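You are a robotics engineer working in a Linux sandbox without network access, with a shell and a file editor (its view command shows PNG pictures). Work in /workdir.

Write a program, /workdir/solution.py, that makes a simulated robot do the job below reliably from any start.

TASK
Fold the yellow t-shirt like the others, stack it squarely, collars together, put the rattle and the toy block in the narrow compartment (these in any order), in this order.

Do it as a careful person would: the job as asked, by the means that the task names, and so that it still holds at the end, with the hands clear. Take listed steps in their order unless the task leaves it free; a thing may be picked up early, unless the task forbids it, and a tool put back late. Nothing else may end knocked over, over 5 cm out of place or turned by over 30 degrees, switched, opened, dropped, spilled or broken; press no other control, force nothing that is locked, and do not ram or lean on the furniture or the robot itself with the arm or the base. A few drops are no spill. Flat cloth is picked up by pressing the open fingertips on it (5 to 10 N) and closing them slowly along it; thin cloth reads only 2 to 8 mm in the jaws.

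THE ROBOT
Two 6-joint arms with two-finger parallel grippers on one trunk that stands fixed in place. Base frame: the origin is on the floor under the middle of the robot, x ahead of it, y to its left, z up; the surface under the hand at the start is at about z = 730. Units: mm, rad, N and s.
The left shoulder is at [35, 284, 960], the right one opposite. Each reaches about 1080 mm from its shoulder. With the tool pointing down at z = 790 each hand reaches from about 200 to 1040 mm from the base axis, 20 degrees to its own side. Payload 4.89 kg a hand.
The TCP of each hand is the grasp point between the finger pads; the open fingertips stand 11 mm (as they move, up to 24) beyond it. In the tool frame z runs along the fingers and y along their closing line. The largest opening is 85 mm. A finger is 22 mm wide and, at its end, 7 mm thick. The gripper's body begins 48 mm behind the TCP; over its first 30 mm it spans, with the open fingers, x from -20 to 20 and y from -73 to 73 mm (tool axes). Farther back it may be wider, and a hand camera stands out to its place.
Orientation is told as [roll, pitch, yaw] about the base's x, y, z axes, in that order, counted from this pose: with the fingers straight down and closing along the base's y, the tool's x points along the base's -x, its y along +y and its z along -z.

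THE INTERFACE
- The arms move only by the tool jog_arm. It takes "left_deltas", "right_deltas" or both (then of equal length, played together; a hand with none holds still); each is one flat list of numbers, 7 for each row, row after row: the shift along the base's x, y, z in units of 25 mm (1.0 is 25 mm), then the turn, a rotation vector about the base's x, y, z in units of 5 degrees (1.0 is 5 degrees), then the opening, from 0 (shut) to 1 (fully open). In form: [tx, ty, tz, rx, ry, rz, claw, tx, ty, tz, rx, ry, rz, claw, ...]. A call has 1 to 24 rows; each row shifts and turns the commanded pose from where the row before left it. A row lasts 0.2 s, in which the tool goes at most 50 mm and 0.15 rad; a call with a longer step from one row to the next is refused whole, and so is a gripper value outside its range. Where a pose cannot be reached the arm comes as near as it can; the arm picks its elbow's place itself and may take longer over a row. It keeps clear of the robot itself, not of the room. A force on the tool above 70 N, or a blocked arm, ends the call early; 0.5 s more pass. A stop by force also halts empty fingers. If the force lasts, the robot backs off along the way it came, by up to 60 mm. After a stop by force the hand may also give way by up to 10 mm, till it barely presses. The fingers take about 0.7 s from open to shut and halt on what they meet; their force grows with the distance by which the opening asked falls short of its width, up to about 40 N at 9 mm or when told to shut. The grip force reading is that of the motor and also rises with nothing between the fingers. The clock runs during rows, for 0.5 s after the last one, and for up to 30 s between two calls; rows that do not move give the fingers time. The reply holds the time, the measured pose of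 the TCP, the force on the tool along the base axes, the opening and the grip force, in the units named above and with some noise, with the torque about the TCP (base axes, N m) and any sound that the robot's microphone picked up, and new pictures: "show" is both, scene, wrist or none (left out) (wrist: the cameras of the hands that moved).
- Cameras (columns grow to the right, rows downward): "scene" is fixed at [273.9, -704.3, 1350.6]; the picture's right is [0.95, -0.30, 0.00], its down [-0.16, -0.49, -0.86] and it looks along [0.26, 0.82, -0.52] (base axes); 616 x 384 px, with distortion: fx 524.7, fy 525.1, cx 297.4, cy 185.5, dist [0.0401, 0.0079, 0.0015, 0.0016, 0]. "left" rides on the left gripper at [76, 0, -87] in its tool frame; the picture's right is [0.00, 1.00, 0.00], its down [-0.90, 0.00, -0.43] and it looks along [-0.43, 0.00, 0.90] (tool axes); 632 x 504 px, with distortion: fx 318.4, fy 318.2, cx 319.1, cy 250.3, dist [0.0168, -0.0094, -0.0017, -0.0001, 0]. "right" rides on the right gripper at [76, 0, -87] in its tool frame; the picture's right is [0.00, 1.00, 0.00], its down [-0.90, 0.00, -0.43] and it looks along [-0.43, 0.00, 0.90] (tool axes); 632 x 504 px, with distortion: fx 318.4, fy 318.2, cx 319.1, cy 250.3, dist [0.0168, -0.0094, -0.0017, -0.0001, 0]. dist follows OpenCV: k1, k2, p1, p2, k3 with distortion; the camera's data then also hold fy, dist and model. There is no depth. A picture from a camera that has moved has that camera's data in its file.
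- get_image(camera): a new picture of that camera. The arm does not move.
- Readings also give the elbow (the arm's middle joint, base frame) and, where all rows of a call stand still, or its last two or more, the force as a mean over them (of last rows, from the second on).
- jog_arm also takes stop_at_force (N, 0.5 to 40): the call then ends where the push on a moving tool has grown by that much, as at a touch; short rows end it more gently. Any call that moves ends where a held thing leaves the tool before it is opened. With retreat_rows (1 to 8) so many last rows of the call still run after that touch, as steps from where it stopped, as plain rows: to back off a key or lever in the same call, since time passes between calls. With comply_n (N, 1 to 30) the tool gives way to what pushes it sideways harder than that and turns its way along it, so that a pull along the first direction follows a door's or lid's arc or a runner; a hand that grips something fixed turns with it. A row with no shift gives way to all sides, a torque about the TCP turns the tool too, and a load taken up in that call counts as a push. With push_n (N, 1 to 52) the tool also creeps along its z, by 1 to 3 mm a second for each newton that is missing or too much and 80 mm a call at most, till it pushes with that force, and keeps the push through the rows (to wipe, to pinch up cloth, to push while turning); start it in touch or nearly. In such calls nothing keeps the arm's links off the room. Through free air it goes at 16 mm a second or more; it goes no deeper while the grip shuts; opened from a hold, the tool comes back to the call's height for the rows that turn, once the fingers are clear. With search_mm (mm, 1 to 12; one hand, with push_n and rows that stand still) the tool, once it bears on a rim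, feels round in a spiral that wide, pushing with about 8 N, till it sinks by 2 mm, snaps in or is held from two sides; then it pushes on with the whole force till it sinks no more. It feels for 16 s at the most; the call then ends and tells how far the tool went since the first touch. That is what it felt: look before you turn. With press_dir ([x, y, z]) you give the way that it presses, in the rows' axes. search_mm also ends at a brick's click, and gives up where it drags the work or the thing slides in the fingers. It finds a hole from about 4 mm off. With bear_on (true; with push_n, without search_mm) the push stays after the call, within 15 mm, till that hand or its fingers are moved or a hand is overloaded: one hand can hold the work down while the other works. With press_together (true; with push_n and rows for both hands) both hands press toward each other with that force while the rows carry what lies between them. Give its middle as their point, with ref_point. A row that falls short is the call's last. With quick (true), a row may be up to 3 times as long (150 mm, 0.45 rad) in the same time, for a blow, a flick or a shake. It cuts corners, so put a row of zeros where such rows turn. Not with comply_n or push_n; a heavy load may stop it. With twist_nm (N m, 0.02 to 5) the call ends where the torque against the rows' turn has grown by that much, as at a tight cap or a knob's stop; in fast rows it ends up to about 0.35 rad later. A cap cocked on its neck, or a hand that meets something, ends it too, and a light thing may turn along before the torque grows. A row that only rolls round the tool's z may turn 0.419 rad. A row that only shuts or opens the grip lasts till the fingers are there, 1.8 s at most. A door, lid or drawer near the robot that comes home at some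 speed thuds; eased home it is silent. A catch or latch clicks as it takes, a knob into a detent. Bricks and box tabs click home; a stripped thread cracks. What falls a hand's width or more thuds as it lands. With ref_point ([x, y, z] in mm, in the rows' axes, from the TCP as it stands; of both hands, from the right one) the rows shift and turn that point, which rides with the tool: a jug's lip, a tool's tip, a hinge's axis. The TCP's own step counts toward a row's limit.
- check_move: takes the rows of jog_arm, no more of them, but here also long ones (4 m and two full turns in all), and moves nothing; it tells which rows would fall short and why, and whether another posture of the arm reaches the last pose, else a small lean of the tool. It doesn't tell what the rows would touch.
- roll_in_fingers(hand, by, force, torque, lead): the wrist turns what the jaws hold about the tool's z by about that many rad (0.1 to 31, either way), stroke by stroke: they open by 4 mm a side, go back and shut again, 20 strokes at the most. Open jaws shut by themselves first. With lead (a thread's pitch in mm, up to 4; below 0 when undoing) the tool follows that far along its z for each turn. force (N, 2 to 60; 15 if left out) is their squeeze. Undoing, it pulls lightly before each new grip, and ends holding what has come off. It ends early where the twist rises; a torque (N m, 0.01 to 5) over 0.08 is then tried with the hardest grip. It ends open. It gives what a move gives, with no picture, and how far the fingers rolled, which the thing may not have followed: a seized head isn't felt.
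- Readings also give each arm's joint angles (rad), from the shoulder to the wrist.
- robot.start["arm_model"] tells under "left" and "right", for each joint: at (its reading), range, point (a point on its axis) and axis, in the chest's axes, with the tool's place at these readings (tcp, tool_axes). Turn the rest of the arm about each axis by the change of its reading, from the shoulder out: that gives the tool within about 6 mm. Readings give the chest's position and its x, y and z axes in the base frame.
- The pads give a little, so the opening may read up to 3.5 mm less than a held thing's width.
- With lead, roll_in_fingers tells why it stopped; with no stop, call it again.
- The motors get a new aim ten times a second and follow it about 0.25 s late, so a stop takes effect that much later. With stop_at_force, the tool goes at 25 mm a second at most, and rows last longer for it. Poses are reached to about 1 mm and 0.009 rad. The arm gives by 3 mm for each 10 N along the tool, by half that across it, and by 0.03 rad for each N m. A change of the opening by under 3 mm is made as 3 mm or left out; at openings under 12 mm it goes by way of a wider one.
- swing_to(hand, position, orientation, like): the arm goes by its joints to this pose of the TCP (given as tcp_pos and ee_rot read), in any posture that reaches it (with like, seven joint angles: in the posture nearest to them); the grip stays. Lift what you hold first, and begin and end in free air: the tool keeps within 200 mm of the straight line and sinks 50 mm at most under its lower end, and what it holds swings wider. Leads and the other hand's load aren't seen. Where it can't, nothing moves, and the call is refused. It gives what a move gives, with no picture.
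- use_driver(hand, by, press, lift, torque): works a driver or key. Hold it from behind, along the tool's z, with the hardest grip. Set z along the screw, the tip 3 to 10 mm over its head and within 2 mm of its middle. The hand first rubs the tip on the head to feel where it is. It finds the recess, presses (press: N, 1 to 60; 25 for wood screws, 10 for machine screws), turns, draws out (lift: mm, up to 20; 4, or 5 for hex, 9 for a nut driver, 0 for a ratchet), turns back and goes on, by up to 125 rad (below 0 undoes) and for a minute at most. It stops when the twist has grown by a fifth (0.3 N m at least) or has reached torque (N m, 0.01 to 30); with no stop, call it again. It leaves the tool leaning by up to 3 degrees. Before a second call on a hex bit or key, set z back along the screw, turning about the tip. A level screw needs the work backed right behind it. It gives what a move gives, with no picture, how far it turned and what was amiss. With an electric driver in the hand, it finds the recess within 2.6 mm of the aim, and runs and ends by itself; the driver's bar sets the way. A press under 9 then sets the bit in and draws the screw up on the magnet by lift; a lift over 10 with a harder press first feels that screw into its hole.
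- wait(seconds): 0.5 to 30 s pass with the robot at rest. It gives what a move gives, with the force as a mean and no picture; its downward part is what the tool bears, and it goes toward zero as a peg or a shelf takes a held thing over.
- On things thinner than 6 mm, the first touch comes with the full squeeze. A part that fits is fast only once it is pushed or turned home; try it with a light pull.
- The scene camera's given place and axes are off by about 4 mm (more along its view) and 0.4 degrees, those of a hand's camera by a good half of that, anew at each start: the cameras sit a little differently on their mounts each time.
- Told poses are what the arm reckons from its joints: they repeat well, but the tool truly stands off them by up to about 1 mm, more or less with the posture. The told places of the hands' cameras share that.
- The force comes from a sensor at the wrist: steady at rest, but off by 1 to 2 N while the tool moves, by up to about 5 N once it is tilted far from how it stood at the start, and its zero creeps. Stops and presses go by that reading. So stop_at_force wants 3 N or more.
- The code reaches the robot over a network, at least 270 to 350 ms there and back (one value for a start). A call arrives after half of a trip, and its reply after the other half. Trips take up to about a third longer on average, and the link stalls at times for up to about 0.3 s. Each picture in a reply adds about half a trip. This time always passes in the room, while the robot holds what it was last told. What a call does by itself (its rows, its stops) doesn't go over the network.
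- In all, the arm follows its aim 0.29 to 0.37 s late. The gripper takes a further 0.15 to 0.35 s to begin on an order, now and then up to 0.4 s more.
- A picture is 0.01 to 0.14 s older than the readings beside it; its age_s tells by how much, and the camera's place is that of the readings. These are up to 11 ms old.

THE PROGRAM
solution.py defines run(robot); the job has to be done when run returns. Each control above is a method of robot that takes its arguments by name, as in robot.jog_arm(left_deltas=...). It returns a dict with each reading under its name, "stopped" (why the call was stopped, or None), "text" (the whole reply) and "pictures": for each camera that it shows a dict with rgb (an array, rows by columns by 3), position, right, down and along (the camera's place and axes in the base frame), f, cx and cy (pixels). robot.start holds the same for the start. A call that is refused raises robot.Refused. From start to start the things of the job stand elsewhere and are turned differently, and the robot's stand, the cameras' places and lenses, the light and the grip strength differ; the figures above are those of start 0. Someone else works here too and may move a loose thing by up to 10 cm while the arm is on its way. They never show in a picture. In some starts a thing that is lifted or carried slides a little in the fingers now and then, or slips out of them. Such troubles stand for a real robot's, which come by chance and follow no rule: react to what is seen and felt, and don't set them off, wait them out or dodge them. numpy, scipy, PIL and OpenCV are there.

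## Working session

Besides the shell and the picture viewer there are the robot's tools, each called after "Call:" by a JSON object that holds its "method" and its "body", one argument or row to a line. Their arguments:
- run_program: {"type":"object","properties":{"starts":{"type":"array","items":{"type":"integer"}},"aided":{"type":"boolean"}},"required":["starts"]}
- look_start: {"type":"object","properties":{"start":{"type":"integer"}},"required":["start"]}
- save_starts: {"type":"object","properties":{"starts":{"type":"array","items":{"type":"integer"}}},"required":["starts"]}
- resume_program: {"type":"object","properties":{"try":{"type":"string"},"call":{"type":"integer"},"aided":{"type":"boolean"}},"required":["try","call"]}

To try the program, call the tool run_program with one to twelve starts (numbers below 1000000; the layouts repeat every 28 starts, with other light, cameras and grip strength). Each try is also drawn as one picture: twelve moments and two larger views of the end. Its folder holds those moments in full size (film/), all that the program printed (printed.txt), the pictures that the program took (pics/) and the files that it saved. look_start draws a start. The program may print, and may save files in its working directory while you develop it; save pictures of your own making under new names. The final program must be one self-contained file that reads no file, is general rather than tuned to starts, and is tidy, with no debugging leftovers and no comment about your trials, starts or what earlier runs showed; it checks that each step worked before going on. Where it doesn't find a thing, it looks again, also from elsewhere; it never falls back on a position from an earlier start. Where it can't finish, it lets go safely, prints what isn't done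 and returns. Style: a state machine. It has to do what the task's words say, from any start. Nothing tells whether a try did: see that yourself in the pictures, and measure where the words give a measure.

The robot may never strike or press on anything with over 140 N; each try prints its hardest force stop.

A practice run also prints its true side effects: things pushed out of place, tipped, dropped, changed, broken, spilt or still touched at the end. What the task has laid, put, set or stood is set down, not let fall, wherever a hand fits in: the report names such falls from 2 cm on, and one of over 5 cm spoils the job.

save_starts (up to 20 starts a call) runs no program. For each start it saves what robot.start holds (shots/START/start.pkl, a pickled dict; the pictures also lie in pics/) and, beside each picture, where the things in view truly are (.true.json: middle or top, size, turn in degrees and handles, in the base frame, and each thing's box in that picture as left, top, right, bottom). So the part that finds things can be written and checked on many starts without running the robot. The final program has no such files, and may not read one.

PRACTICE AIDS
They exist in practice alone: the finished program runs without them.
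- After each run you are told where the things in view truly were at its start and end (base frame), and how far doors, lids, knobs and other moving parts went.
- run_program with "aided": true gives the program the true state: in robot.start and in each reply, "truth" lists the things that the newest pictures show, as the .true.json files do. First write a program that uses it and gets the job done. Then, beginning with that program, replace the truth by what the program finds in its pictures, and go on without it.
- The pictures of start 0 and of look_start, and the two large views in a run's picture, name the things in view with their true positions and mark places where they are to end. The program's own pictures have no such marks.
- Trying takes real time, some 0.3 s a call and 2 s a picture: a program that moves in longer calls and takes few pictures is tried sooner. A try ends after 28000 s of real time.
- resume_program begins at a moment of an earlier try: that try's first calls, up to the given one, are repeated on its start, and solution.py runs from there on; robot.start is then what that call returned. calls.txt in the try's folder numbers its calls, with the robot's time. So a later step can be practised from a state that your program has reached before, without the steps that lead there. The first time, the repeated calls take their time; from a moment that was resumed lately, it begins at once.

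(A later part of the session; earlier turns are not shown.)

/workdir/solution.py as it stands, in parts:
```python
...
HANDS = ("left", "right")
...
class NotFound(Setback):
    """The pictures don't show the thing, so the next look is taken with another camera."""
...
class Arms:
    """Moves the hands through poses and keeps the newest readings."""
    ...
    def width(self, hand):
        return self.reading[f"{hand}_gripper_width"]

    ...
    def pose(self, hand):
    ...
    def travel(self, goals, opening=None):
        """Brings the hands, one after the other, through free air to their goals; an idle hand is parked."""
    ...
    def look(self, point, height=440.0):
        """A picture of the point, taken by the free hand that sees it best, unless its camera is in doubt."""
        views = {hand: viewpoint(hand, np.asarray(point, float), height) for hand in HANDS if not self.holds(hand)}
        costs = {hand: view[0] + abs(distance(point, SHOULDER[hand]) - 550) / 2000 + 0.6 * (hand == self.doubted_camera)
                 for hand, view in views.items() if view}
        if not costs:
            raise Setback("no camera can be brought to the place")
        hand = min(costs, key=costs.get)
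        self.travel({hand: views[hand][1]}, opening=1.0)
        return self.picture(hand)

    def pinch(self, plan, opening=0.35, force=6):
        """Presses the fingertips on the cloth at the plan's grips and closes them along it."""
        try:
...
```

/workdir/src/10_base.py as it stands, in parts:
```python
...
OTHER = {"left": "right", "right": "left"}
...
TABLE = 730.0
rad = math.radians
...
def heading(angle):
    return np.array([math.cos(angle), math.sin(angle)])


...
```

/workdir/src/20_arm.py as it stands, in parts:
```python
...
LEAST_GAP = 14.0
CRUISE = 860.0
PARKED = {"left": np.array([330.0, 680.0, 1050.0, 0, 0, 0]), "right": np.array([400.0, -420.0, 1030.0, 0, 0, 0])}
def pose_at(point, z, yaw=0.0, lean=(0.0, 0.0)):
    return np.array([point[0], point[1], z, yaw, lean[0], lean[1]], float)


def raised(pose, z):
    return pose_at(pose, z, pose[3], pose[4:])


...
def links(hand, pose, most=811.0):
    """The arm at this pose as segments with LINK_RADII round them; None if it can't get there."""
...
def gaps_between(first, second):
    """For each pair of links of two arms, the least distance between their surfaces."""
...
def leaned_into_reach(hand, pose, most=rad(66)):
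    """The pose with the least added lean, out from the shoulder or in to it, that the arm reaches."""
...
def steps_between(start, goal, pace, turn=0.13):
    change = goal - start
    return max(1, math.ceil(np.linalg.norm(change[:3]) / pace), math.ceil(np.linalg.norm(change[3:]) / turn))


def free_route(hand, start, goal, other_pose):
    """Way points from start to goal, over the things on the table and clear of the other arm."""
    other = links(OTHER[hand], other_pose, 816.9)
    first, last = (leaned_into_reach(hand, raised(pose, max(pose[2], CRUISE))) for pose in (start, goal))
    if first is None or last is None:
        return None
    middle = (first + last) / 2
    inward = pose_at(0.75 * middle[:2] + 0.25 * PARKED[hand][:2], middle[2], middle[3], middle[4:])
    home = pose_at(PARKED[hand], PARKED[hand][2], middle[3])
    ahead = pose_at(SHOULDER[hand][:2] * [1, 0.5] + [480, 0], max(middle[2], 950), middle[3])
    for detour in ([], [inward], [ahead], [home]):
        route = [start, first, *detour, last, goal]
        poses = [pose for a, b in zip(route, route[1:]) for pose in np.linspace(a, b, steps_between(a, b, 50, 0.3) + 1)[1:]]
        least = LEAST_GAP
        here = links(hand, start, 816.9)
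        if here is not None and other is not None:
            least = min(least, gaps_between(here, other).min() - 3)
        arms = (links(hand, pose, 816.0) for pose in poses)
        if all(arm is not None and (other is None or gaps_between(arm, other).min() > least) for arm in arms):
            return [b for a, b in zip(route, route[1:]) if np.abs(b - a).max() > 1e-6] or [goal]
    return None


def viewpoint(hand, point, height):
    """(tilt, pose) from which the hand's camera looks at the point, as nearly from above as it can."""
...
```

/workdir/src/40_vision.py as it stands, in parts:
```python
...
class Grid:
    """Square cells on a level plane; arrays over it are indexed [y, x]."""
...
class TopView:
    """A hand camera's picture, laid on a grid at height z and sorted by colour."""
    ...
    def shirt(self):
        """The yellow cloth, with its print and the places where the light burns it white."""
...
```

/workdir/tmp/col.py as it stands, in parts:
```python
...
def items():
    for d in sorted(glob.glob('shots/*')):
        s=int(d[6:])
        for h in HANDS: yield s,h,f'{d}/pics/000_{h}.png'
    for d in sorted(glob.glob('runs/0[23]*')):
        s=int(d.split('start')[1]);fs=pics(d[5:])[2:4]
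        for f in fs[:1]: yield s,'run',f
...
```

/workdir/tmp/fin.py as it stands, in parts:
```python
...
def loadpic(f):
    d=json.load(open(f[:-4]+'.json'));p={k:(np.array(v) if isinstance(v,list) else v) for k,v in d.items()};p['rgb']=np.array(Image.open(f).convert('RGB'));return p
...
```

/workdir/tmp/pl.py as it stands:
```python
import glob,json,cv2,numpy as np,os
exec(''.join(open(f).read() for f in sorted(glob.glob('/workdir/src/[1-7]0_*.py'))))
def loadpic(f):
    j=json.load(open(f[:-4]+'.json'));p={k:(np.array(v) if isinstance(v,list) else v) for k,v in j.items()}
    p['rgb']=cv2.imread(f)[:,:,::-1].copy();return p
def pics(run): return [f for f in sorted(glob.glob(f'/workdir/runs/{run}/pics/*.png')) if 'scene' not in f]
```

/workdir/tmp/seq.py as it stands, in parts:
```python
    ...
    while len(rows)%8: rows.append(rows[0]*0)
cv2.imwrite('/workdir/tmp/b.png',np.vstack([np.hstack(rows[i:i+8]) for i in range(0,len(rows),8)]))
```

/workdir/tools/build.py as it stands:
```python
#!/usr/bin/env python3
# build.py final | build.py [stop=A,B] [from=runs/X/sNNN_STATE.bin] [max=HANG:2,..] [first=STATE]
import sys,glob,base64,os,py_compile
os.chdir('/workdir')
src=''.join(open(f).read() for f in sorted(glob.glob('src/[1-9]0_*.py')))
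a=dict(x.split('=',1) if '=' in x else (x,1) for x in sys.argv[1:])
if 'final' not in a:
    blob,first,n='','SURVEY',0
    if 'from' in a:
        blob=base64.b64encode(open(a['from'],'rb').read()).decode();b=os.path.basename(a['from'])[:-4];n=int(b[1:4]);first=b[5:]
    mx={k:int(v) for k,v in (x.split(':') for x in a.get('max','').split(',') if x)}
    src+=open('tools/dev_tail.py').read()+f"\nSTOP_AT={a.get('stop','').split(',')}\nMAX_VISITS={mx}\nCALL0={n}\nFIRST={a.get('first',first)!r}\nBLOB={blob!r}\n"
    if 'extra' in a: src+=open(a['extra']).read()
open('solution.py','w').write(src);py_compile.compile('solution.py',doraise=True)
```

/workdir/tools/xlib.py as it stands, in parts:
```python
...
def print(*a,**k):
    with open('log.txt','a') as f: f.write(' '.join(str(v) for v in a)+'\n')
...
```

View /workdir/tmp/a.png

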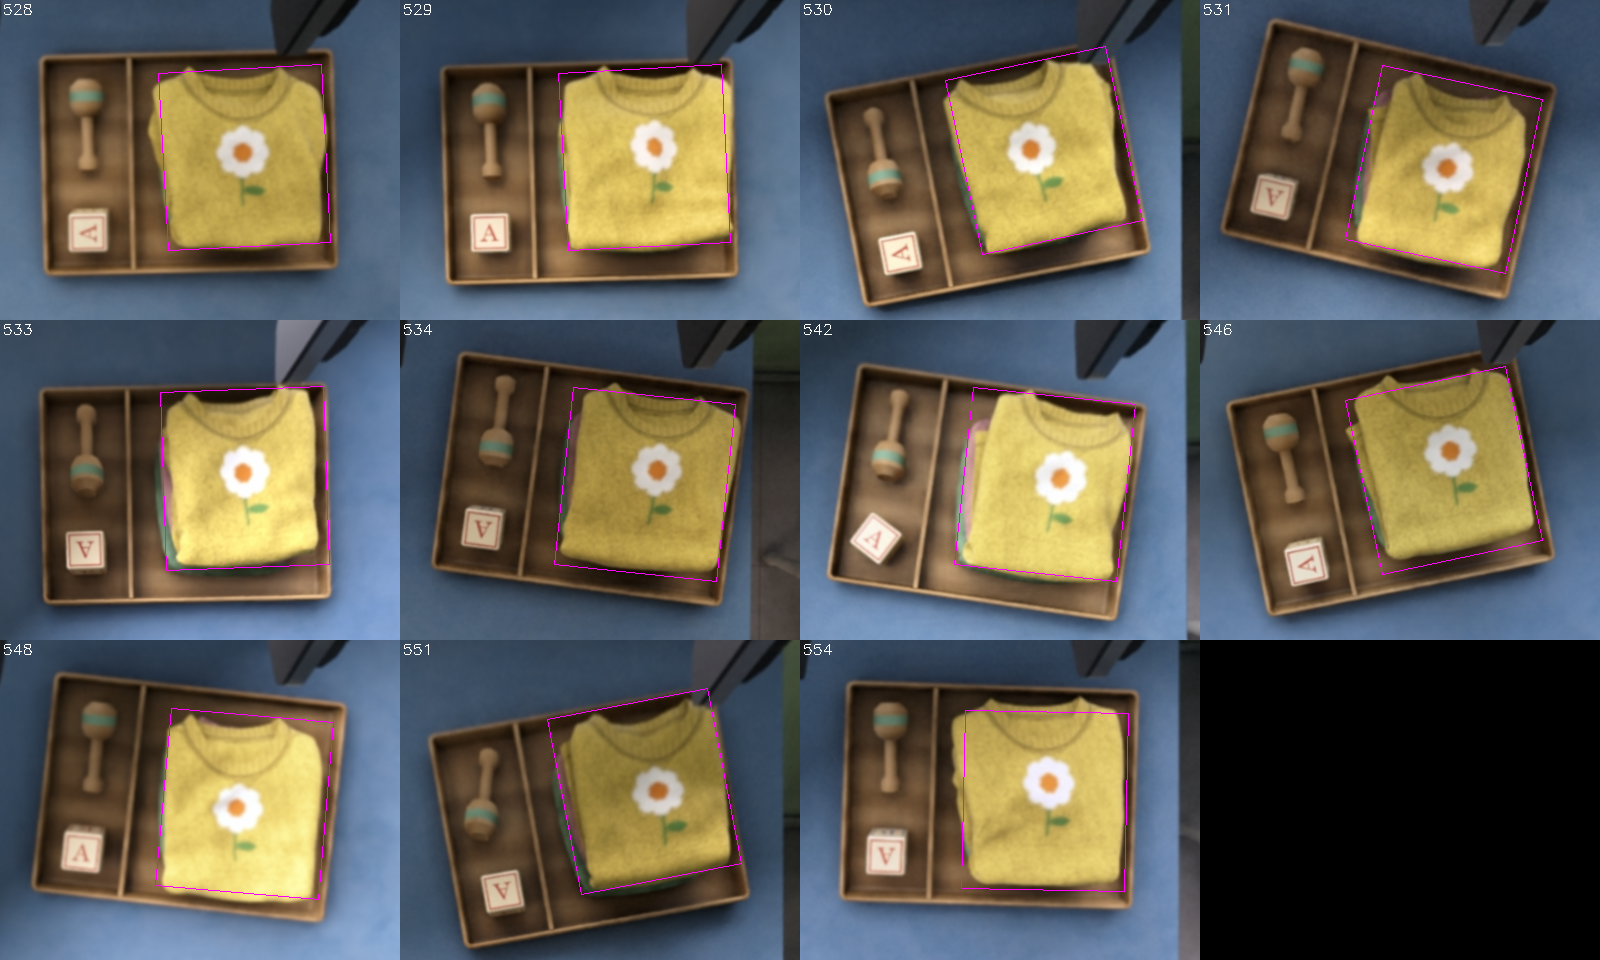

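View /workdir/runs/051_start549/film.png

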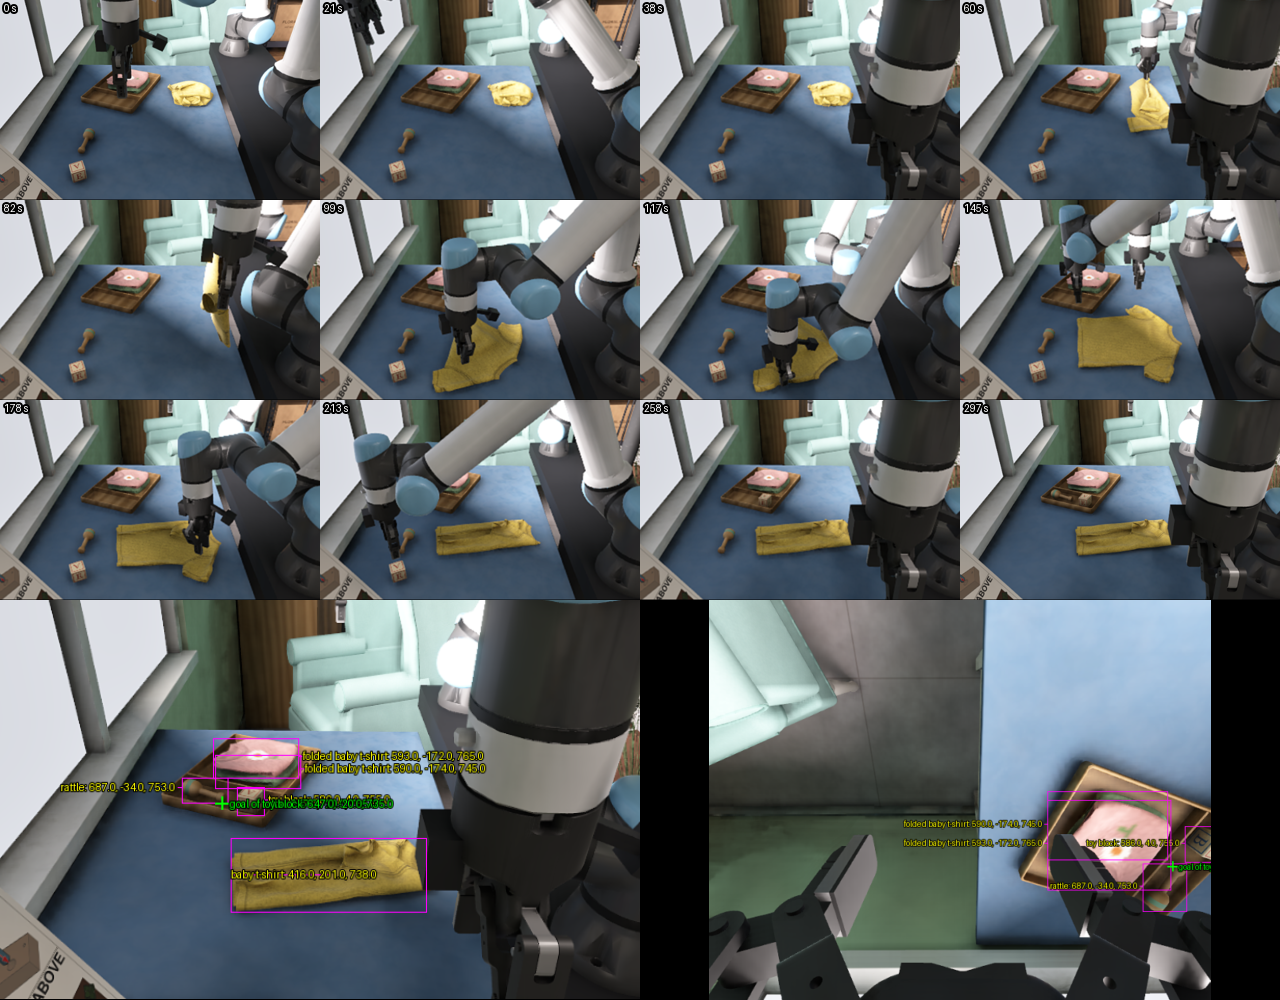

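```bash
cd /workdir && python3 tools/build.py final && cat >> solution.py <<'E'


def run(robot):
    a=Arms(robot)
    for h in HANDS: print(h,np.round(a.pose(h),4).tolist(),robot.start[h+"_joint angles"],a.width(h))
E
```

```text
(no output)
```

Call:
{"method": "resume_program", "body": {
  "try": "051_start549",
  "call": 65
}}

```text
start 549: the program ran to its end; ended at 198 s after 0 calls; force stops 0; side effects: none; picture: runs/052_start549/film.png
truly, at the start (base frame, mm): baby t-shirt middle [316.0, -68.0, 753.0], its own corners (two of the hem, then the upper outer ends) [[365.0, -13.0, 765.0], [365.0, -164.0, 732.0], [219.0, -82.0, 731.0], [348.0, 7.0, 757.0]], the middle of its top edge [362.0, -2.0, 732.0], 25% lying open; rattle middle [690.0, 245.0, 748.0], turned -8.0 degrees; narrow compartment top [647.0, -20.0, 735.0], turned -111.0 degrees; toy block middle [679.0, 383.0, 750.0], turned 26.0 degrees; folded baby t-shirt middle [593.0, -172.0, 765.0], turned -109.0 degrees; folded baby t-shirt middle [590.0, -174.0, 745.0], turned -112.0 degrees; gift tray middle [608.0, -123.0, 743.0], turned -111.0 degrees; square plate middle [550.0, 590.0, 738.0], turned -90.0 degrees; boxwood sprig middle [543.0, 740.0, 798.0], turned -90.0 degrees; napkin middle [313.0, 598.0, 748.0], its own corners [[339.0, 619.0, 731.0], [376.0, 553.0, 769.0], [311.0, 561.0, 781.0], [296.0, 687.0, 731.0]], 15% lying open
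truly, at the end (base frame, mm): baby t-shirt middle [416.0, 201.0, 738.0], its own corners (two of the hem, then the upper outer ends) [[583.0, 250.0, 752.0], [591.0, 205.0, 741.0], [345.0, 216.0, 745.0], [348.0, 140.0, 763.0]], the middle of its top edge [259.0, 190.0, 732.0], 50% lying open; rattle middle [690.0, 245.0, 748.0], turned -8.0 degrees; narrow compartment top [647.0, -20.0, 735.0], turned -111.0 degrees; toy block middle [679.0, 383.0, 750.0], turned 26.0 degrees; gift tray middle [608.0, -123.0, 743.0], turned -111.0 degrees; square plate middle [550.0, 590.0, 738.0], turned -90.0 degrees; folded baby t-shirt middle [590.0, -174.0, 745.0], turned -112.0 degrees; folded baby t-shirt middle [593.0, -172.0, 765.0], turned -109.0 degrees
left [357.1, 125.9, 839.3, -0.6418, -0.1382, 0.1008] [0.471, 0.166, 0.0, 2.217, 2.215, 1.599, -0.169] 38.9
right [575.1, 232.4, 838.0, 0.14, 0.003, 0.0004] [0.742, 0.96, 0.0, 0.934, 1.897, 1.573, 0.602] 38.4
```

```bash
cd /workdir && python3 tools/build.py final && cat > tmp/dl.py <<'E'
exec(open('/workdir/tmp/pl.py').read())
L=np.array([357.1, 125.9, 839.3, -0.6418, -0.1382, 0.1008]);R=np.array([575.1, 232.4, 838.0, 0.14, 0.003, 0.0004])
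P={'left':L,'right':R}
g=gaps_between(links('left',L,816.9),links('right',R,816.9));print(g.min(),np.unravel_index(g.argmin(),g.shape))
for h in HANDS:
    print(h,free_route(h,P[h],PARKED[h],P[OTHER[h]]))
    other=links(OTHER[h],P[OTHER[h]],816.9)
    first=leaned_into_reach(h,raised(P[h],CRUISE))
    route=[P[h],first,PARKED[h]]
    poses=[p for a,b in zip(route,route[1:]) for p in np.linspace(a,b,steps_between(a,b,50,0.3)+1)[1:]]
    print([None if links(h,p,816) is None else round(gaps_between(links(h,p,816),other).min()) for p in poses])
E
python3 tmp/dl.py
```

```text
20.143640479511376 (np.int64(6), np.int64(6))
left None
[21, 13, 29, 61, 98, 137, 176, 212, 188, 164, 157, 167, 189]
right None
[22, -6, -13, 5, 23, 52, 82, 111, 144, 183, 225, 268, 314, 310, 304]
```

```bash
cd /workdir && cat > tmp/dl2.py <<'E'
exec(open('/workdir/tmp/pl.py').read())
import time
rng=np.random.default_rng(1)
def parkable(P):
    for order in itertools.permutations(HANDS):
        here=dict(P);ok=True
        for h in order:
            ok=ok and free_route(h,here[h],PARKED[h],here[OTHER[h]]) is not None
            here[h]=PARKED[h]
        if ok: return True
    return False
print('549',parkable({'left':np.array([357.1, 125.9, 839.3, -0.6418, -0.1382, 0.1008]),'right':np.array([575.1, 232.4, 838.0, 0.14, 0.003, 0.0004])}))
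n=bad=0;t=time.time();single=0
while n<600:
    c=np.array([rng.uniform(350,750),rng.uniform(-250,330)])
    P={h:leaned_into_reach(h,pose_at(c+rng.uniform(-160,160,2),rng.uniform(825,845),rng.uniform(-1.9,1.9),rng.normal(0,0.1,2)),rad(20)) for h in HANDS}
    if any(p is None for p in P.values()): continue
    g=gaps_between(*(links(h,P[h]) for h in HANDS)).min()
    if not 8<g<50: continue
    n+=1
    if not parkable(P):
        bad+=1
        if bad<4: print(round(g),{h:np.round(p,2).tolist() for h,p in P.items()})
print(bad,'of',n,'stuck',round(time.time()-t),'s')
E
python3 tmp/dl2.py | tail -1
python3 - <<'E'
import glob
files={p:open(p).read() for p in glob.glob('/workdir/src/[1-9]0_*.py')}
def sub(a,b):
    hit=[p for p,s in files.items() if a in s]
    assert len(hit)==1 and files[hit[0]].count(a)==1,a
    files[hit[0]]=files[hit[0]].replace(a,b)
sub('''    for detour in ([], [inward], [ahead], [home]):
        route = [start, first, *detour, last, goal]
        poses = [pose for a, b in zip(route, route[1:]) for pose in np.linspace(a, b, steps_between(a, b, 50, 0.3) + 1)[1:]]
        least = LEAST_GAP
        here = links(hand, start, 816.9)
        if here is not None and other is not None:
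            least = min(least, gaps_between(here, other).min() - 3)
        arms = (links(hand, pose, 816.0) for pose in poses)
''','''    here = links(hand, start, 816.9)
    gap = math.inf if here is None or other is None else gaps_between(here, other).min()
    least, exits = min(LEAST_GAP, gap - 3), [[first]]
    if gap < 60:
        exits += [[step, raised(step, first[2])] for step in sidesteps(hand, start, other)]
    for way_out, detour in itertools.product(exits, ([], [inward], [ahead], [home])):
        route = [start, *way_out, *detour, last, goal]
        poses = [pose for a, b in zip(route, route[1:]) for pose in np.linspace(a, b, steps_between(a, b, 50, 0.3) + 1)[1:]]
        arms = (links(hand, pose, 816.0) for pose in poses)
''')
sub('''def free_route(hand, start, goal, other_pose):
''','''def sidesteps(hand, start, other):
    """Poses near the start that leave more room to the other arm, the roomiest first."""
    steps = [leaned_into_reach(hand, pose_at(start[:2] + 90 * heading(way), max(start[2], CRUISE - 30), start[3], start[4:]))
             for way in np.radians(range(0, 360, 30))]
    steps = [step for step in steps if step is not None]
    return sorted(steps, key=lambda step: -gaps_between(links(hand, step), other).min())[:4]


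def free_route(hand, start, goal, other_pose):
''')
for p,s in files.items(): open(p,'w').write(s)
E
python3 tmp/dl2.py
```

```text
35 of 600 stuck 5 s
549 True
0 of 600 stuck 7 s
```

```bash
cd /workdir && python3 - <<'E'
import glob
files={p:open(p).read() for p in glob.glob('/workdir/src/[1-9]0_*.py')}
def sub(a,b):
    hit=[p for p,s in files.items() if a in s]
    assert len(hit)==1 and files[hit[0]].count(a)==1,a
    files[hit[0]]=files[hit[0]].replace(a,b)
sub('''        self.travel({hand: views[hand][1]}, opening=1.0)
''','''        try:
            self.travel({hand: views[hand][1]}, opening=1.0)
        except Setback as setback:
            raise NotFound(str(setback)) from setback
''')
sub('''    steps = [leaned_into_reach(hand, pose_at(start[:2] + 90 * heading(way), max(start[2], CRUISE - 30), start[3], start[4:]))
''','''    z = max(start[2], CRUISE - 30)
    steps = [leaned_into_reach(hand, pose_at(start[:2] + 90 * heading(way), z, start[3], start[4:]))
''')
for p,s in files.items(): open(p,'w').write(s)
E
python3 tools/build.py final && python3 tmp/dl2.py && python3 tmp/un.py | head -2 && diff bak/final_1650.py solution.py | grep -c '^[<>]'; cp solution.py bak/final_1715.py; cp -r src bak/src_1715; tail -3 solution.py
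```

```text
549 True
0 of 600 stuck 7 s
attrs never read set()
1690 lines; longest [124, 124, 124, 124, 124, 123, 123, 123, 122, 122, 122, 121]
27

def run(robot):
    Job(robot).run()
```

Call:
{"method": "run_program", "body": {
  "starts": [549,577,605,576,580,582,587,567,563,569,572,585],
  "aided": false
}}

```text
start 549: the program ran to its end; ended at 701 s after 230 calls; force stops 0; side effects: none; picture: runs/053_start549/film.png
truly, at the start (base frame, mm): baby t-shirt middle [316.0, -68.0, 753.0], its own corners (two of the hem, then the upper outer ends) [[365.0, -13.0, 765.0], [365.0, -164.0, 732.0], [219.0, -82.0, 731.0], [348.0, 7.0, 757.0]], the middle of its top edge [362.0, -2.0, 732.0], 25% lying open; rattle middle [690.0, 245.0, 748.0], turned -8.0 degrees; narrow compartment top [647.0, -20.0, 735.0], turned -111.0 degrees; toy block middle [679.0, 383.0, 750.0], turned 26.0 degrees; folded baby t-shirt middle [593.0, -172.0, 765.0], turned -109.0 degrees; folded baby t-shirt middle [590.0, -174.0, 745.0], turned -112.0 degrees; gift tray middle [608.0, -123.0, 743.0], turned -111.0 degrees; square plate middle [550.0, 590.0, 738.0], turned -90.0 degrees; boxwood sprig middle [543.0, 740.0, 798.0], turned -90.0 degrees; napkin middle [313.0, 598.0, 748.0], its own corners [[339.0, 619.0, 731.0], [376.0, 553.0, 769.0], [311.0, 561.0, 781.0], [296.0, 687.0, 731.0]], 15% lying open
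truly, at the end (base frame, mm): baby t-shirt middle [585.0, -172.0, 787.0], its own corners (two of the hem, then the upper outer ends) [[671.0, -139.0, 783.0], [622.0, -223.0, 783.0], [612.0, -160.0, 793.0], [584.0, -202.0, 792.0]], the middle of its top edge [674.0, -206.0, 776.0], 31% lying open; rattle middle [688.0, -34.0, 753.0], turned 69.0 degrees; narrow compartment top [647.0, -20.0, 735.0], turned -111.0 degrees; toy block middle [584.0, 6.0, 755.0], turned -20.0 degrees; square plate middle [550.0, 590.0, 738.0], turned -90.0 degrees; folded baby t-shirt middle [593.0, -172.0, 765.0], turned -109.0 degrees; folded baby t-shirt middle [590.0, -174.0, 745.0], turned -112.0 degrees
Setback in FOLD_HALF: the folded sides are untidy.
Setback in HANG: a hand fell short of its aim.
The job is done.

start 577: the program ran to its end; ended at 463 s after 157 calls; force stops 0; side effects: none; picture: runs/053_start577/film.png
truly, at the start (base frame, mm): baby t-shirt middle [316.0, -68.0, 753.0], its own corners (two of the hem, then the upper outer ends) [[365.0, -13.0, 765.0], [365.0, -164.0, 732.0], [219.0, -82.0, 731.0], [348.0, 7.0, 757.0]], the middle of its top edge [362.0, -2.0, 732.0], 25% lying open; rattle middle [690.0, 245.0, 748.0], turned -8.0 degrees; narrow compartment top [647.0, -20.0, 735.0], turned -111.0 degrees; toy block middle [679.0, 383.0, 750.0], turned 26.0 degrees; folded baby t-shirt middle [593.0, -172.0, 765.0], turned -109.0 degrees; folded baby t-shirt middle [590.0, -174.0, 745.0], turned -112.0 degrees; gift tray middle [608.0, -123.0, 743.0], turned -111.0 degrees
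truly, at the end (base frame, mm): baby t-shirt middle [589.0, -168.0, 787.0], its own corners (two of the hem, then the upper outer ends) [[670.0, -161.0, 783.0], [625.0, -234.0, 788.0], [610.0, -143.0, 791.0], [592.0, -208.0, 791.0]], the middle of its top edge [678.0, -193.0, 777.0], 28% lying open; rattle middle [691.0, -34.0, 753.0], turned 68.0 degrees; narrow compartment top [649.0, -19.0, 735.0], turned -111.0 degrees; toy block middle [588.0, 5.0, 755.0], turned -22.0 degrees; square plate middle [550.0, 590.0, 738.0], turned -90.0 degrees; folded baby t-shirt middle [595.0, -171.0, 765.0], turned -109.0 degrees; folded baby t-shirt middle [592.0, -173.0, 745.0], turned -112.0 degrees
The job is done.

start 605: the program ran to its end; ended at 486 s after 166 calls; force stops 0; side effects: none; picture: runs/053_start605/film.png
truly, at the start (base frame, mm): baby t-shirt middle [316.0, -68.0, 753.0], its own corners (two of the hem, then the upper outer ends) [[365.0, -13.0, 765.0], [365.0, -164.0, 732.0], [219.0, -82.0, 731.0], [348.0, 7.0, 757.0]], the middle of its top edge [362.0, -2.0, 732.0], 25% lying open; rattle middle [690.0, 245.0, 748.0], turned -8.0 degrees; narrow compartment top [647.0, -20.0, 735.0], turned -111.0 degrees; toy block middle [679.0, 383.0, 750.0], turned 26.0 degrees; folded baby t-shirt middle [593.0, -172.0, 765.0], turned -109.0 degrees; folded baby t-shirt middle [590.0, -174.0, 745.0], turned -112.0 degrees; gift tray middle [608.0, -123.0, 743.0], turned -111.0 degrees; square plate middle [550.0, 590.0, 738.0], turned -90.0 degrees
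truly, at the end (base frame, mm): baby t-shirt middle [589.0, -171.0, 787.0], its own corners (two of the hem, then the upper outer ends) [[660.0, -162.0, 781.0], [654.0, -230.0, 780.0], [626.0, -147.0, 793.0], [605.0, -220.0, 788.0]], the middle of its top edge [667.0, -218.0, 781.0], 29% lying open; rattle middle [691.0, -42.0, 753.0], turned 69.0 degrees; narrow compartment top [647.0, -20.0, 735.0], turned -111.0 degrees; toy block middle [587.0, -1.0, 755.0], turned -20.0 degrees; folded baby t-shirt middle [592.0, -172.0, 765.0], turned -109.0 degrees; folded baby t-shirt middle [590.0, -174.0, 745.0], turned -112.0 degrees
Setback in PUT_TOYS: the toy block was missed.
Setback in PUT_TOYS: a move was stopped: stopped in row 11 (left hand): the held thing left the tool; the commanded pose is now the measured one.
The job is done.

start 576: the program ran to its end; ended at 939 s after 357 calls; force stops 0; side effects: none; picture: runs/053_start576/film.png
truly, at the start (base frame, mm): baby t-shirt middle [323.0, -119.0, 753.0], its own corners (two of the hem, then the upper outer ends) [[378.0, -69.0, 765.0], [361.0, -220.0, 732.0], [225.0, -121.0, 731.0], [363.0, -48.0, 757.0]], the middle of its top edge [376.0, -58.0, 732.0], 26% lying open; rattle middle [626.0, 160.0, 748.0], turned -4.0 degrees; narrow compartment top [621.0, -19.0, 735.0], turned -98.0 degrees; toy block middle [581.0, 311.0, 750.0], turned -66.0 degrees; square plate middle [550.0, 590.0, 738.0], turned -90.0 degrees; folded baby t-shirt middle [601.0, -180.0, 765.0], turned -97.0 degrees; folded baby t-shirt middle [598.0, -182.0, 745.0], turned -99.0 degrees; leaflet middle [779.0, 690.0, 863.0], turned -90.0 degrees; gift tray middle [606.0, -128.0, 743.0], turned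 -98.0 degrees; boxwood sprig middle [543.0, 740.0, 798.0], turned -90.0 degrees; pink spray rose middle [545.0, 803.0, 801.0], turned -90.0 degrees; billy button flower middle [490.0, 773.0, 769.0], turned -90.0 degrees; napkin middle [313.0, 598.0, 748.0], its own corners [[339.0, 619.0, 731.0], [376.0, 553.0, 769.0], [311.0, 561.0, 781.0], [296.0, 687.0, 731.0]], 15% lying open
truly, at the end (base frame, mm): baby t-shirt middle [604.0, -188.0, 786.0], its own corners (two of the hem, then the upper outer ends) [[672.0, -152.0, 780.0], [665.0, -249.0, 782.0], [669.0, -225.0, 782.0], [653.0, -224.0, 782.0]], the middle of its top edge [695.0, -175.0, 776.0], 32% lying open; rattle middle [662.0, -30.0, 753.0], turned 83.0 degrees; narrow compartment top [621.0, -22.0, 735.0], turned -96.0 degrees; toy block middle [553.0, -18.0, 755.0], turned -96.0 degrees; billy button flower middle [490.0, 773.0, 769.0], turned -90.0 degrees; walnut block middle [385.0, 808.0, 745.0], turned -90.0 degrees; stem vase middle [490.0, 838.0, 770.0], turned -90.0 degrees; stem rack middle [515.0, 808.0, 745.0], turned -90.0 degrees; square plate middle [550.0, 590.0, 738.0], turned -90.0 degrees; folded baby t-shirt middle [605.0, -182.0, 765.0], turned -95.0 degrees; folded baby t-shirt middle [602.0, -184.0, 745.0], turned -98.0 degrees
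Setback in CHECK_STACK: the folded shirt has the wrong size.
Setback in HANG: the cloth was missed.
Setback in HANG: the cloth was missed.
Setback in HANG: the cloth was missed.
Setback in HANG: the cloth was missed.
Setback in HANG: the cloth was missed.
Setback in HANG: the cloth was missed.
Setback in HANG: the cloth was missed.
Setback in HANG: the cloth was missed.
Setback in HANG: the cloth was missed.
Setback in HANG: the cloth was missed.
Setback in HANG: the cloth was missed.
Setback in HANG: the cloth was missed.
Setback in HANG: the cloth was missed.
Setback in HANG: the cloth was missed.
Setback in HANG: the cloth was missed.
Setback in HANG: the cloth was missed.
Setback in HANG: the cloth was missed.
Setback in HANG: the cloth was missed.
Setback in HANG: the cloth was missed.
Not done: folding and stacking the shirt

start 580: the program ran to its end; ended at 486 s after 165 calls; force stops 0; side effects: none; picture: runs/053_start580/film.png
truly, at the start (base frame, mm): baby t-shirt middle [313.0, -121.0, 753.0], its own corners (two of the hem, then the upper outer ends) [[352.0, -58.0, 765.0], [379.0, -207.0, 732.0], [221.0, -152.0, 731.0], [331.0, -42.0, 757.0]], the middle of its top edge [347.0, -48.0, 732.0], 25% lying open; rattle middle [703.0, 19.0, 748.0], turned 0.0 degrees; narrow compartment top [547.0, -100.0, 735.0], turned -89.0 degrees; toy block middle [807.0, 0.0, 750.0], turned 165.0 degrees; folded baby t-shirt middle [553.0, -261.0, 765.0], turned -88.0 degrees; folded baby t-shirt middle [549.0, -258.0, 745.0], turned -90.0 degrees; gift tray middle [549.0, -210.0, 743.0], turned -89.0 degrees
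truly, at the end (base frame, mm): baby t-shirt middle [550.0, -258.0, 787.0], its own corners (two of the hem, then the upper outer ends) [[623.0, -224.0, 781.0], [627.0, -280.0, 784.0], [568.0, -222.0, 788.0], [580.0, -297.0, 786.0]], the middle of its top edge [640.0, -254.0, 779.0], 29% lying open; rattle middle [598.0, -95.0, 753.0], turned 91.0 degrees; narrow compartment top [551.0, -100.0, 735.0], turned -89.0 degrees; toy block middle [488.0, -98.0, 755.0], turned 91.0 degrees; folded baby t-shirt middle [558.0, -260.0, 765.0], turned -87.0 degrees; napkin middle [313.0, 498.0, 748.0], its own corners [[338.0, 519.0, 731.0], [376.0, 453.0, 769.0], [311.0, 461.0, 781.0], [296.0, 587.0, 731.0]], 15% lying open; folded baby t-shirt middle [555.0, -257.0, 745.0], turned -90.0 degrees; gift tray middle [554.0, -210.0, 743.0], turned -89.0 degrees; square plate middle [550.0, 490.0, 738.0], turned -90.0 degrees
The job is done.

start 582: the program ran to its end; ended at 419 s after 147 calls; force stops 0; side effects: none; picture: runs/053_start582/film.png
truly, at the start (base frame, mm): baby t-shirt middle [340.0, -156.0, 753.0], its own corners (two of the hem, then the upper outer ends) [[390.0, -102.0, 765.0], [388.0, -253.0, 732.0], [243.0, -168.0, 731.0], [373.0, -82.0, 757.0]], the middle of its top edge [387.0, -91.0, 732.0], 25% lying open; rattle middle [573.0, 106.0, 748.0], turned -14.0 degrees; narrow compartment top [558.0, -56.0, 735.0], turned -92.0 degrees; toy block middle [803.0, 82.0, 750.0], turned -178.0 degrees; folded baby t-shirt middle [555.0, -217.0, 765.0], turned -91.0 degrees; folded baby t-shirt middle [551.0, -216.0, 745.0], turned -93.0 degrees; gift tray middle [554.0, -166.0, 743.0], turned -92.0 degrees
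truly, at the end (base frame, mm): baby t-shirt middle [546.0, -219.0, 787.0], its own corners (two of the hem, then the upper outer ends) [[633.0, -173.0, 784.0], [624.0, -272.0, 784.0], [578.0, -179.0, 790.0], [570.0, -263.0, 786.0]], the middle of its top edge [633.0, -222.0, 778.0], 28% lying open; rattle middle [602.0, -55.0, 753.0], turned 87.0 degrees; narrow compartment top [558.0, -56.0, 735.0], turned -92.0 degrees; toy block middle [491.0, -56.0, 755.0], turned 89.0 degrees; boxwood sprig middle [543.0, 740.0, 798.0], turned -90.0 degrees; billy button flower middle [490.0, 773.0, 769.0], turned -90.0 degrees; pink spray rose middle [545.0, 803.0, 801.0], turned -90.0 degrees; stem vase middle [490.0, 838.0, 770.0], turned -90.0 degrees; folded baby t-shirt middle [555.0, -217.0, 765.0], turned -91.0 degrees; stem rack middle [515.0, 808.0, 745.0], turned -90.0 degrees; folded baby t-shirt middle [551.0, -216.0, 745.0], turned -93.0 degrees; square plate middle [550.0, 590.0, 738.0], turned -90.0 degrees; gift tray middle [554.0, -166.0, 743.0], turned -92.0 degrees
The job is done.

start 587: the program ran to its end; ended at 409 s after 147 calls; force stops 0; side effects: none; picture: runs/053_start587/film.png
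truly, at the start (base frame, mm): baby t-shirt middle [411.0, 226.0, 753.0], its own corners (two of the hem, then the upper outer ends) [[465.0, 277.0, 765.0], [451.0, 126.0, 732.0], [313.0, 222.0, 731.0], [450.0, 298.0, 757.0]], the middle of its top edge [463.0, 288.0, 732.0], 25% lying open; rattle middle [708.0, 533.0, 748.0], turned -30.0 degrees; narrow compartment top [722.0, 319.0, 735.0], turned -104.0 degrees; toy block middle [807.0, 583.0, 750.0], turned 111.0 degrees; folded baby t-shirt middle [687.0, 162.0, 765.0], turned -103.0 degrees; folded baby t-shirt middle [683.0, 158.0, 745.0], turned -105.0 degrees; gift tray middle [696.0, 213.0, 743.0], turned -104.0 degrees
truly, at the end (base frame, mm): baby t-shirt middle [688.0, 157.0, 787.0], its own corners (two of the hem, then the upper outer ends) [[764.0, 180.0, 781.0], [745.0, 108.0, 781.0], [725.0, 190.0, 790.0], [710.0, 101.0, 793.0]], the middle of its top edge [777.0, 136.0, 773.0], 28% lying open; rattle middle [764.0, 303.0, 753.0], turned 77.0 degrees; narrow compartment top [721.0, 317.0, 735.0], turned -102.0 degrees; toy block middle [658.0, 328.0, 755.0], turned 77.0 degrees; napkin middle [414.0, 898.0, 748.0], its own corners [[439.0, 919.0, 731.0], [476.0, 853.0, 769.0], [411.0, 861.0, 781.0], [396.0, 987.0, 731.0]], 15% lying open
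The job is done.

start 567: the program ran to its end; ended at 467 s after 167 calls; force stops 0; side effects: none; picture: runs/053_start567/film.png
truly, at the start (base frame, mm): baby t-shirt middle [408.0, 216.0, 753.0], its own corners (two of the hem, then the upper outer ends) [[452.0, 276.0, 765.0], [466.0, 125.0, 732.0], [313.0, 194.0, 731.0], [433.0, 294.0, 757.0]], the middle of its top edge [448.0, 286.0, 732.0], 25% lying open; rattle middle [677.0, 362.0, 748.0], turned -4.0 degrees; narrow compartment top [705.0, 217.0, 735.0], turned -88.0 degrees; toy block middle [895.0, 264.0, 750.0], turned 92.0 degrees; folded baby t-shirt middle [713.0, 55.0, 765.0], turned -87.0 degrees; folded baby t-shirt middle [710.0, 59.0, 745.0], turned -90.0 degrees; gift tray middle [709.0, 107.0, 743.0], turned -88.0 degrees
truly, at the end (base frame, mm): baby t-shirt middle [707.0, 61.0, 787.0], its own corners (two of the hem, then the upper outer ends) [[757.0, 142.0, 779.0], [766.0, 1.0, 776.0], [727.0, 83.0, 793.0], [705.0, 74.0, 784.0]], the middle of its top edge [806.0, 66.0, 768.0], 33% lying open; rattle middle [748.0, 219.0, 753.0], turned 93.0 degrees; narrow compartment top [702.0, 217.0, 735.0], turned -87.0 degrees; toy block middle [635.0, 213.0, 755.0], turned 3.0 degrees
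The job is done.

start 563: the program ran to its end; ended at 476 s after 161 calls; force stops 0; side effects: none; picture: runs/053_start563/film.png
truly, at the start (base frame, mm): baby t-shirt middle [574.0, -260.0, 753.0], its own corners (two of the hem, then the upper outer ends) [[626.0, -208.0, 765.0], [618.0, -360.0, 732.0], [477.0, -269.0, 731.0], [610.0, -187.0, 757.0]], the middle of its top edge [624.0, -197.0, 732.0], 25% lying open; rattle middle [896.0, 130.0, 748.0], turned -24.0 degrees; narrow compartment top [832.0, -116.0, 735.0], turned -83.0 degrees; toy block middle [733.0, 136.0, 750.0], turned -23.0 degrees; folded baby t-shirt middle [854.0, -276.0, 765.0], turned -82.0 degrees; folded baby t-shirt middle [851.0, -269.0, 745.0], turned -85.0 degrees; gift tray middle [845.0, -225.0, 743.0], turned -83.0 degrees; napkin middle [563.0, 448.0, 748.0], its own corners [[589.0, 469.0, 731.0], [626.0, 403.0, 769.0], [561.0, 411.0, 781.0], [546.0, 537.0, 731.0]], 15% lying open
truly, at the end (base frame, mm): baby t-shirt middle [847.0, -280.0, 787.0], its own corners (two of the hem, then the upper outer ends) [[914.0, -235.0, 783.0], [907.0, -329.0, 782.0], [882.0, -248.0, 794.0], [868.0, -301.0, 785.0]], the middle of its top edge [938.0, -274.0, 777.0], 29% lying open; rattle middle [884.0, -121.0, 753.0], turned -85.0 degrees; narrow compartment top [833.0, -120.0, 735.0], turned -85.0 degrees; toy block middle [764.0, -135.0, 755.0], turned -84.0 degrees; napkin middle [563.0, 448.0, 748.0], its own corners [[589.0, 469.0, 731.0], [626.0, 403.0, 769.0], [561.0, 411.0, 781.0], [546.0, 537.0, 731.0]], 15% lying open
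The job is done.

start 569: the program ran to its end; ended at 451 s after 155 calls; force stops 0; side effects: none; picture: runs/053_start569/film.png
truly, at the start (base frame, mm): baby t-shirt middle [379.0, -274.0, 753.0], its own corners (two of the hem, then the upper outer ends) [[420.0, -213.0, 765.0], [441.0, -363.0, 732.0], [285.0, -301.0, 731.0], [400.0, -196.0, 757.0]], the middle of its top edge [415.0, -203.0, 732.0], 25% lying open; rattle middle [829.0, -79.0, 748.0], turned -35.0 degrees; narrow compartment top [667.0, -213.0, 735.0], turned -93.0 degrees; toy block middle [607.0, 67.0, 750.0], turned 112.0 degrees; folded baby t-shirt middle [662.0, -374.0, 765.0], turned -92.0 degrees; folded baby t-shirt middle [658.0, -374.0, 745.0], turned -94.0 degrees; gift tray middle [662.0, -323.0, 743.0], turned -93.0 degrees
truly, at the end (base frame, mm): baby t-shirt middle [666.0, -373.0, 788.0], its own corners (two of the hem, then the upper outer ends) [[730.0, -370.0, 781.0], [728.0, -419.0, 776.0], [701.0, -340.0, 797.0], [701.0, -332.0, 790.0]], the middle of its top edge [759.0, -369.0, 775.0], 28% lying open; rattle middle [720.0, -219.0, 753.0], turned -92.0 degrees; narrow compartment top [669.0, -215.0, 735.0], turned -91.0 degrees; toy block middle [603.0, -219.0, 755.0], turned 89.0 degrees; napkin middle [363.0, 448.0, 748.0], its own corners [[388.0, 469.0, 731.0], [426.0, 403.0, 769.0], [361.0, 411.0, 781.0], [346.0, 537.0, 731.0]], 15% lying open; folded baby t-shirt middle [669.0, -377.0, 765.0], turned -90.0 degrees; folded baby t-shirt middle [665.0, -375.0, 745.0], turned -93.0 degrees; gift tray middle [667.0, -325.0, 743.0], turned -91.0 degrees
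The job is done.

start 572: the program ran to its end; ended at 429 s after 147 calls; force stops 0; side effects: none; picture: runs/053_start572/film.png
truly, at the start (base frame, mm): baby t-shirt middle [471.0, -170.0, 753.0], its own corners (two of the hem, then the upper outer ends) [[530.0, -126.0, 765.0], [501.0, -274.0, 732.0], [374.0, -165.0, 731.0], [517.0, -103.0, 757.0]], the middle of its top edge [529.0, -114.0, 732.0], 25% lying open; rattle middle [848.0, 109.0, 748.0], turned -1.0 degrees; narrow compartment top [703.0, -49.0, 735.0], turned -82.0 degrees; toy block middle [719.0, 156.0, 750.0], turned -99.0 degrees; folded baby t-shirt middle [728.0, -208.0, 765.0], turned -81.0 degrees; folded baby t-shirt middle [726.0, -200.0, 745.0], turned -83.0 degrees; gift tray middle [718.0, -157.0, 743.0], turned -82.0 degrees; square plate middle [700.0, 540.0, 738.0], turned -90.0 degrees; napkin middle [463.0, 548.0, 748.0], its own corners [[489.0, 569.0, 731.0], [526.0, 503.0, 769.0], [461.0, 511.0, 781.0], [446.0, 637.0, 731.0]], 15% lying open
truly, at the end (base frame, mm): baby t-shirt middle [719.0, -210.0, 786.0], its own corners (two of the hem, then the upper outer ends) [[783.0, -158.0, 782.0], [792.0, -235.0, 784.0], [741.0, -175.0, 790.0], [753.0, -260.0, 786.0]], the middle of its top edge [814.0, -192.0, 776.0], 30% lying open; rattle middle [747.0, -45.0, 753.0], turned 97.0 degrees; narrow compartment top [703.0, -49.0, 735.0], turned -82.0 degrees; toy block middle [636.0, -64.0, 755.0], turned -171.0 degrees; napkin middle [463.0, 548.0, 748.0], its own corners [[489.0, 569.0, 731.0], [526.0, 503.0, 769.0], [461.0, 511.0, 781.0], [446.0, 637.0, 731.0]], 15% lying open
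The job is done.

start 585: the program ran to its end; ended at 466 s after 156 calls; force stops 0; side effects: none; picture: runs/053_start585/film.png
truly, at the start (base frame, mm): baby t-shirt middle [508.0, -112.0, 753.0], its own corners (two of the hem, then the upper outer ends) [[550.0, -51.0, 765.0], [568.0, -202.0, 732.0], [414.0, -136.0, 731.0], [531.0, -34.0, 757.0]], the middle of its top edge [546.0, -41.0, 732.0], 25% lying open; rattle middle [891.0, 237.0, 748.0], turned -4.0 degrees; narrow compartment top [779.0, 10.0, 735.0], turned -88.0 degrees; toy block middle [791.0, 188.0, 750.0], turned -10.0 degrees; folded baby t-shirt middle [788.0, -151.0, 765.0], turned -87.0 degrees; folded baby t-shirt middle [785.0, -147.0, 745.0], turned -89.0 degrees; gift tray middle [783.0, -100.0, 743.0], turned -88.0 degrees; napkin middle [513.0, 598.0, 748.0], its own corners [[539.0, 619.0, 731.0], [576.0, 553.0, 769.0], [511.0, 561.0, 781.0], [496.0, 687.0, 731.0]], 15% lying open
truly, at the end (base frame, mm): baby t-shirt middle [787.0, -150.0, 788.0], its own corners (two of the hem, then the upper outer ends) [[852.0, -87.0, 779.0], [866.0, -201.0, 783.0], [800.0, -125.0, 792.0], [823.0, -179.0, 788.0]], the middle of its top edge [875.0, -151.0, 777.0], 28% lying open; rattle middle [834.0, 15.0, 753.0], turned 92.0 degrees; narrow compartment top [782.0, 12.0, 735.0], turned -87.0 degrees; toy block middle [718.0, 7.0, 755.0], turned -88.0 degrees; napkin middle [513.0, 598.0, 748.0], its own corners [[539.0, 619.0, 731.0], [576.0, 553.0, 769.0], [511.0, 561.0, 781.0], [496.0, 687.0, 731.0]], 15% lying open
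The job is done.
```

```bash
cd /workdir && python3 tmp/fin.py 053 549:593,-172,-109 577:595,-171,-109 605:592,-172,-109 576:605,-182,-95 580:558,-260,-87 582:555,-217,-91 587:687,160,-101 567:710,55,-86 563:852,-280,-84 569:669,-377,-90 572:728,-208,-81 585:791,-149,-86; cat > tmp/seq2.py <<'E'
# seq2.py run first count : top views of the shirt in the run's pictures
import sys
exec(open('/workdir/tmp/pl.py').read())
ims=[]
for a in sys.argv[1:]:
  r,first,n=a.split(':');k=0
  for f in pics(r):
    if int(f.split('/')[-1][:3])<int(first) or k>=int(n): continue
    p=loadpic(f);v=TopView(p,Grid((600,50),(450,650),4.0));m=v.shirt()
    if m.sum()<900: continue
    c=v.grid.points[m].mean(0);v=TopView(p,Grid(c,215,1.65),TABLE+5)
    im=np.ascontiguousarray(v.rgb.astype(np.uint8)[...,::-1].transpose(1,0,2)[::-1,::-1]);cv2.putText(im,r[-3:]+' '+f.split('/')[-1][:5],(2,12),0,0.45,(255,255,255),1);ims.append(im);k+=1
  while len(ims)%6: ims.append(ims[0]*0)
cv2.imwrite('/workdir/tmp/b.png',np.vstack([np.hstack(ims[i:i+6]) for i in range(0,len(ims),6)]))
E
python3 tmp/seq2.py 053_start576:75:12; ls runs/053_start576/pics | grep png | tr '\n' ' ' | sed 's/.png//g;s/ight//g;s/eft//g'
```

```text
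549 edges fold +4 collar +7 right +5 left +9  size 189 x 177
577 edges fold +3 collar +9 right +2 left +8  size 190 x 173
605 edges fold -6 collar +12 right +5 left +5  size 185 x 173
576 edges fold +7 collar +13 right +19 left +7  size 198 x 189
580 edges fold +1 collar +5 right -6 left +8  size 184 x 165
582 edges fold +7 collar +3 right +5 left +7  size 188 x 175
587 edges fold -6 collar +13 right +4 left +3  size 186 x 170
567 edges fold +0 collar +13 right -3 left +22  size 191 x 182
563 edges fold +9 collar -1 right +8 left +3  size 186 x 174
569 edges fold -4 collar +13 right +0 left +4  size 187 x 168
572 edges fold +4 collar +4 right +4 left +5  size 186 x 172
585 edges fold +2 collar +6 right +7 left +8  size 186 x 179
000_l 000_r 000_scene 006_r 010_l 013_l 015_l 018_l 021_l 034_r 060_r 072_l 085_r 099_l 113_l 126_l 139_l 142_r 155_r 176_r 178_r 198_r 200_r 202_r 206_l 208_l 219_r 226_r 234_r 241_r 249_r 256_r 264_r 271_r 279_r 286_r 293_r 301_r 308_r 316_r 323_r 330_r 338_r 345_r 352_r 360_r 372_r 374_r 377_l 379_l 391_r 394_l 397_r 409_r 
```

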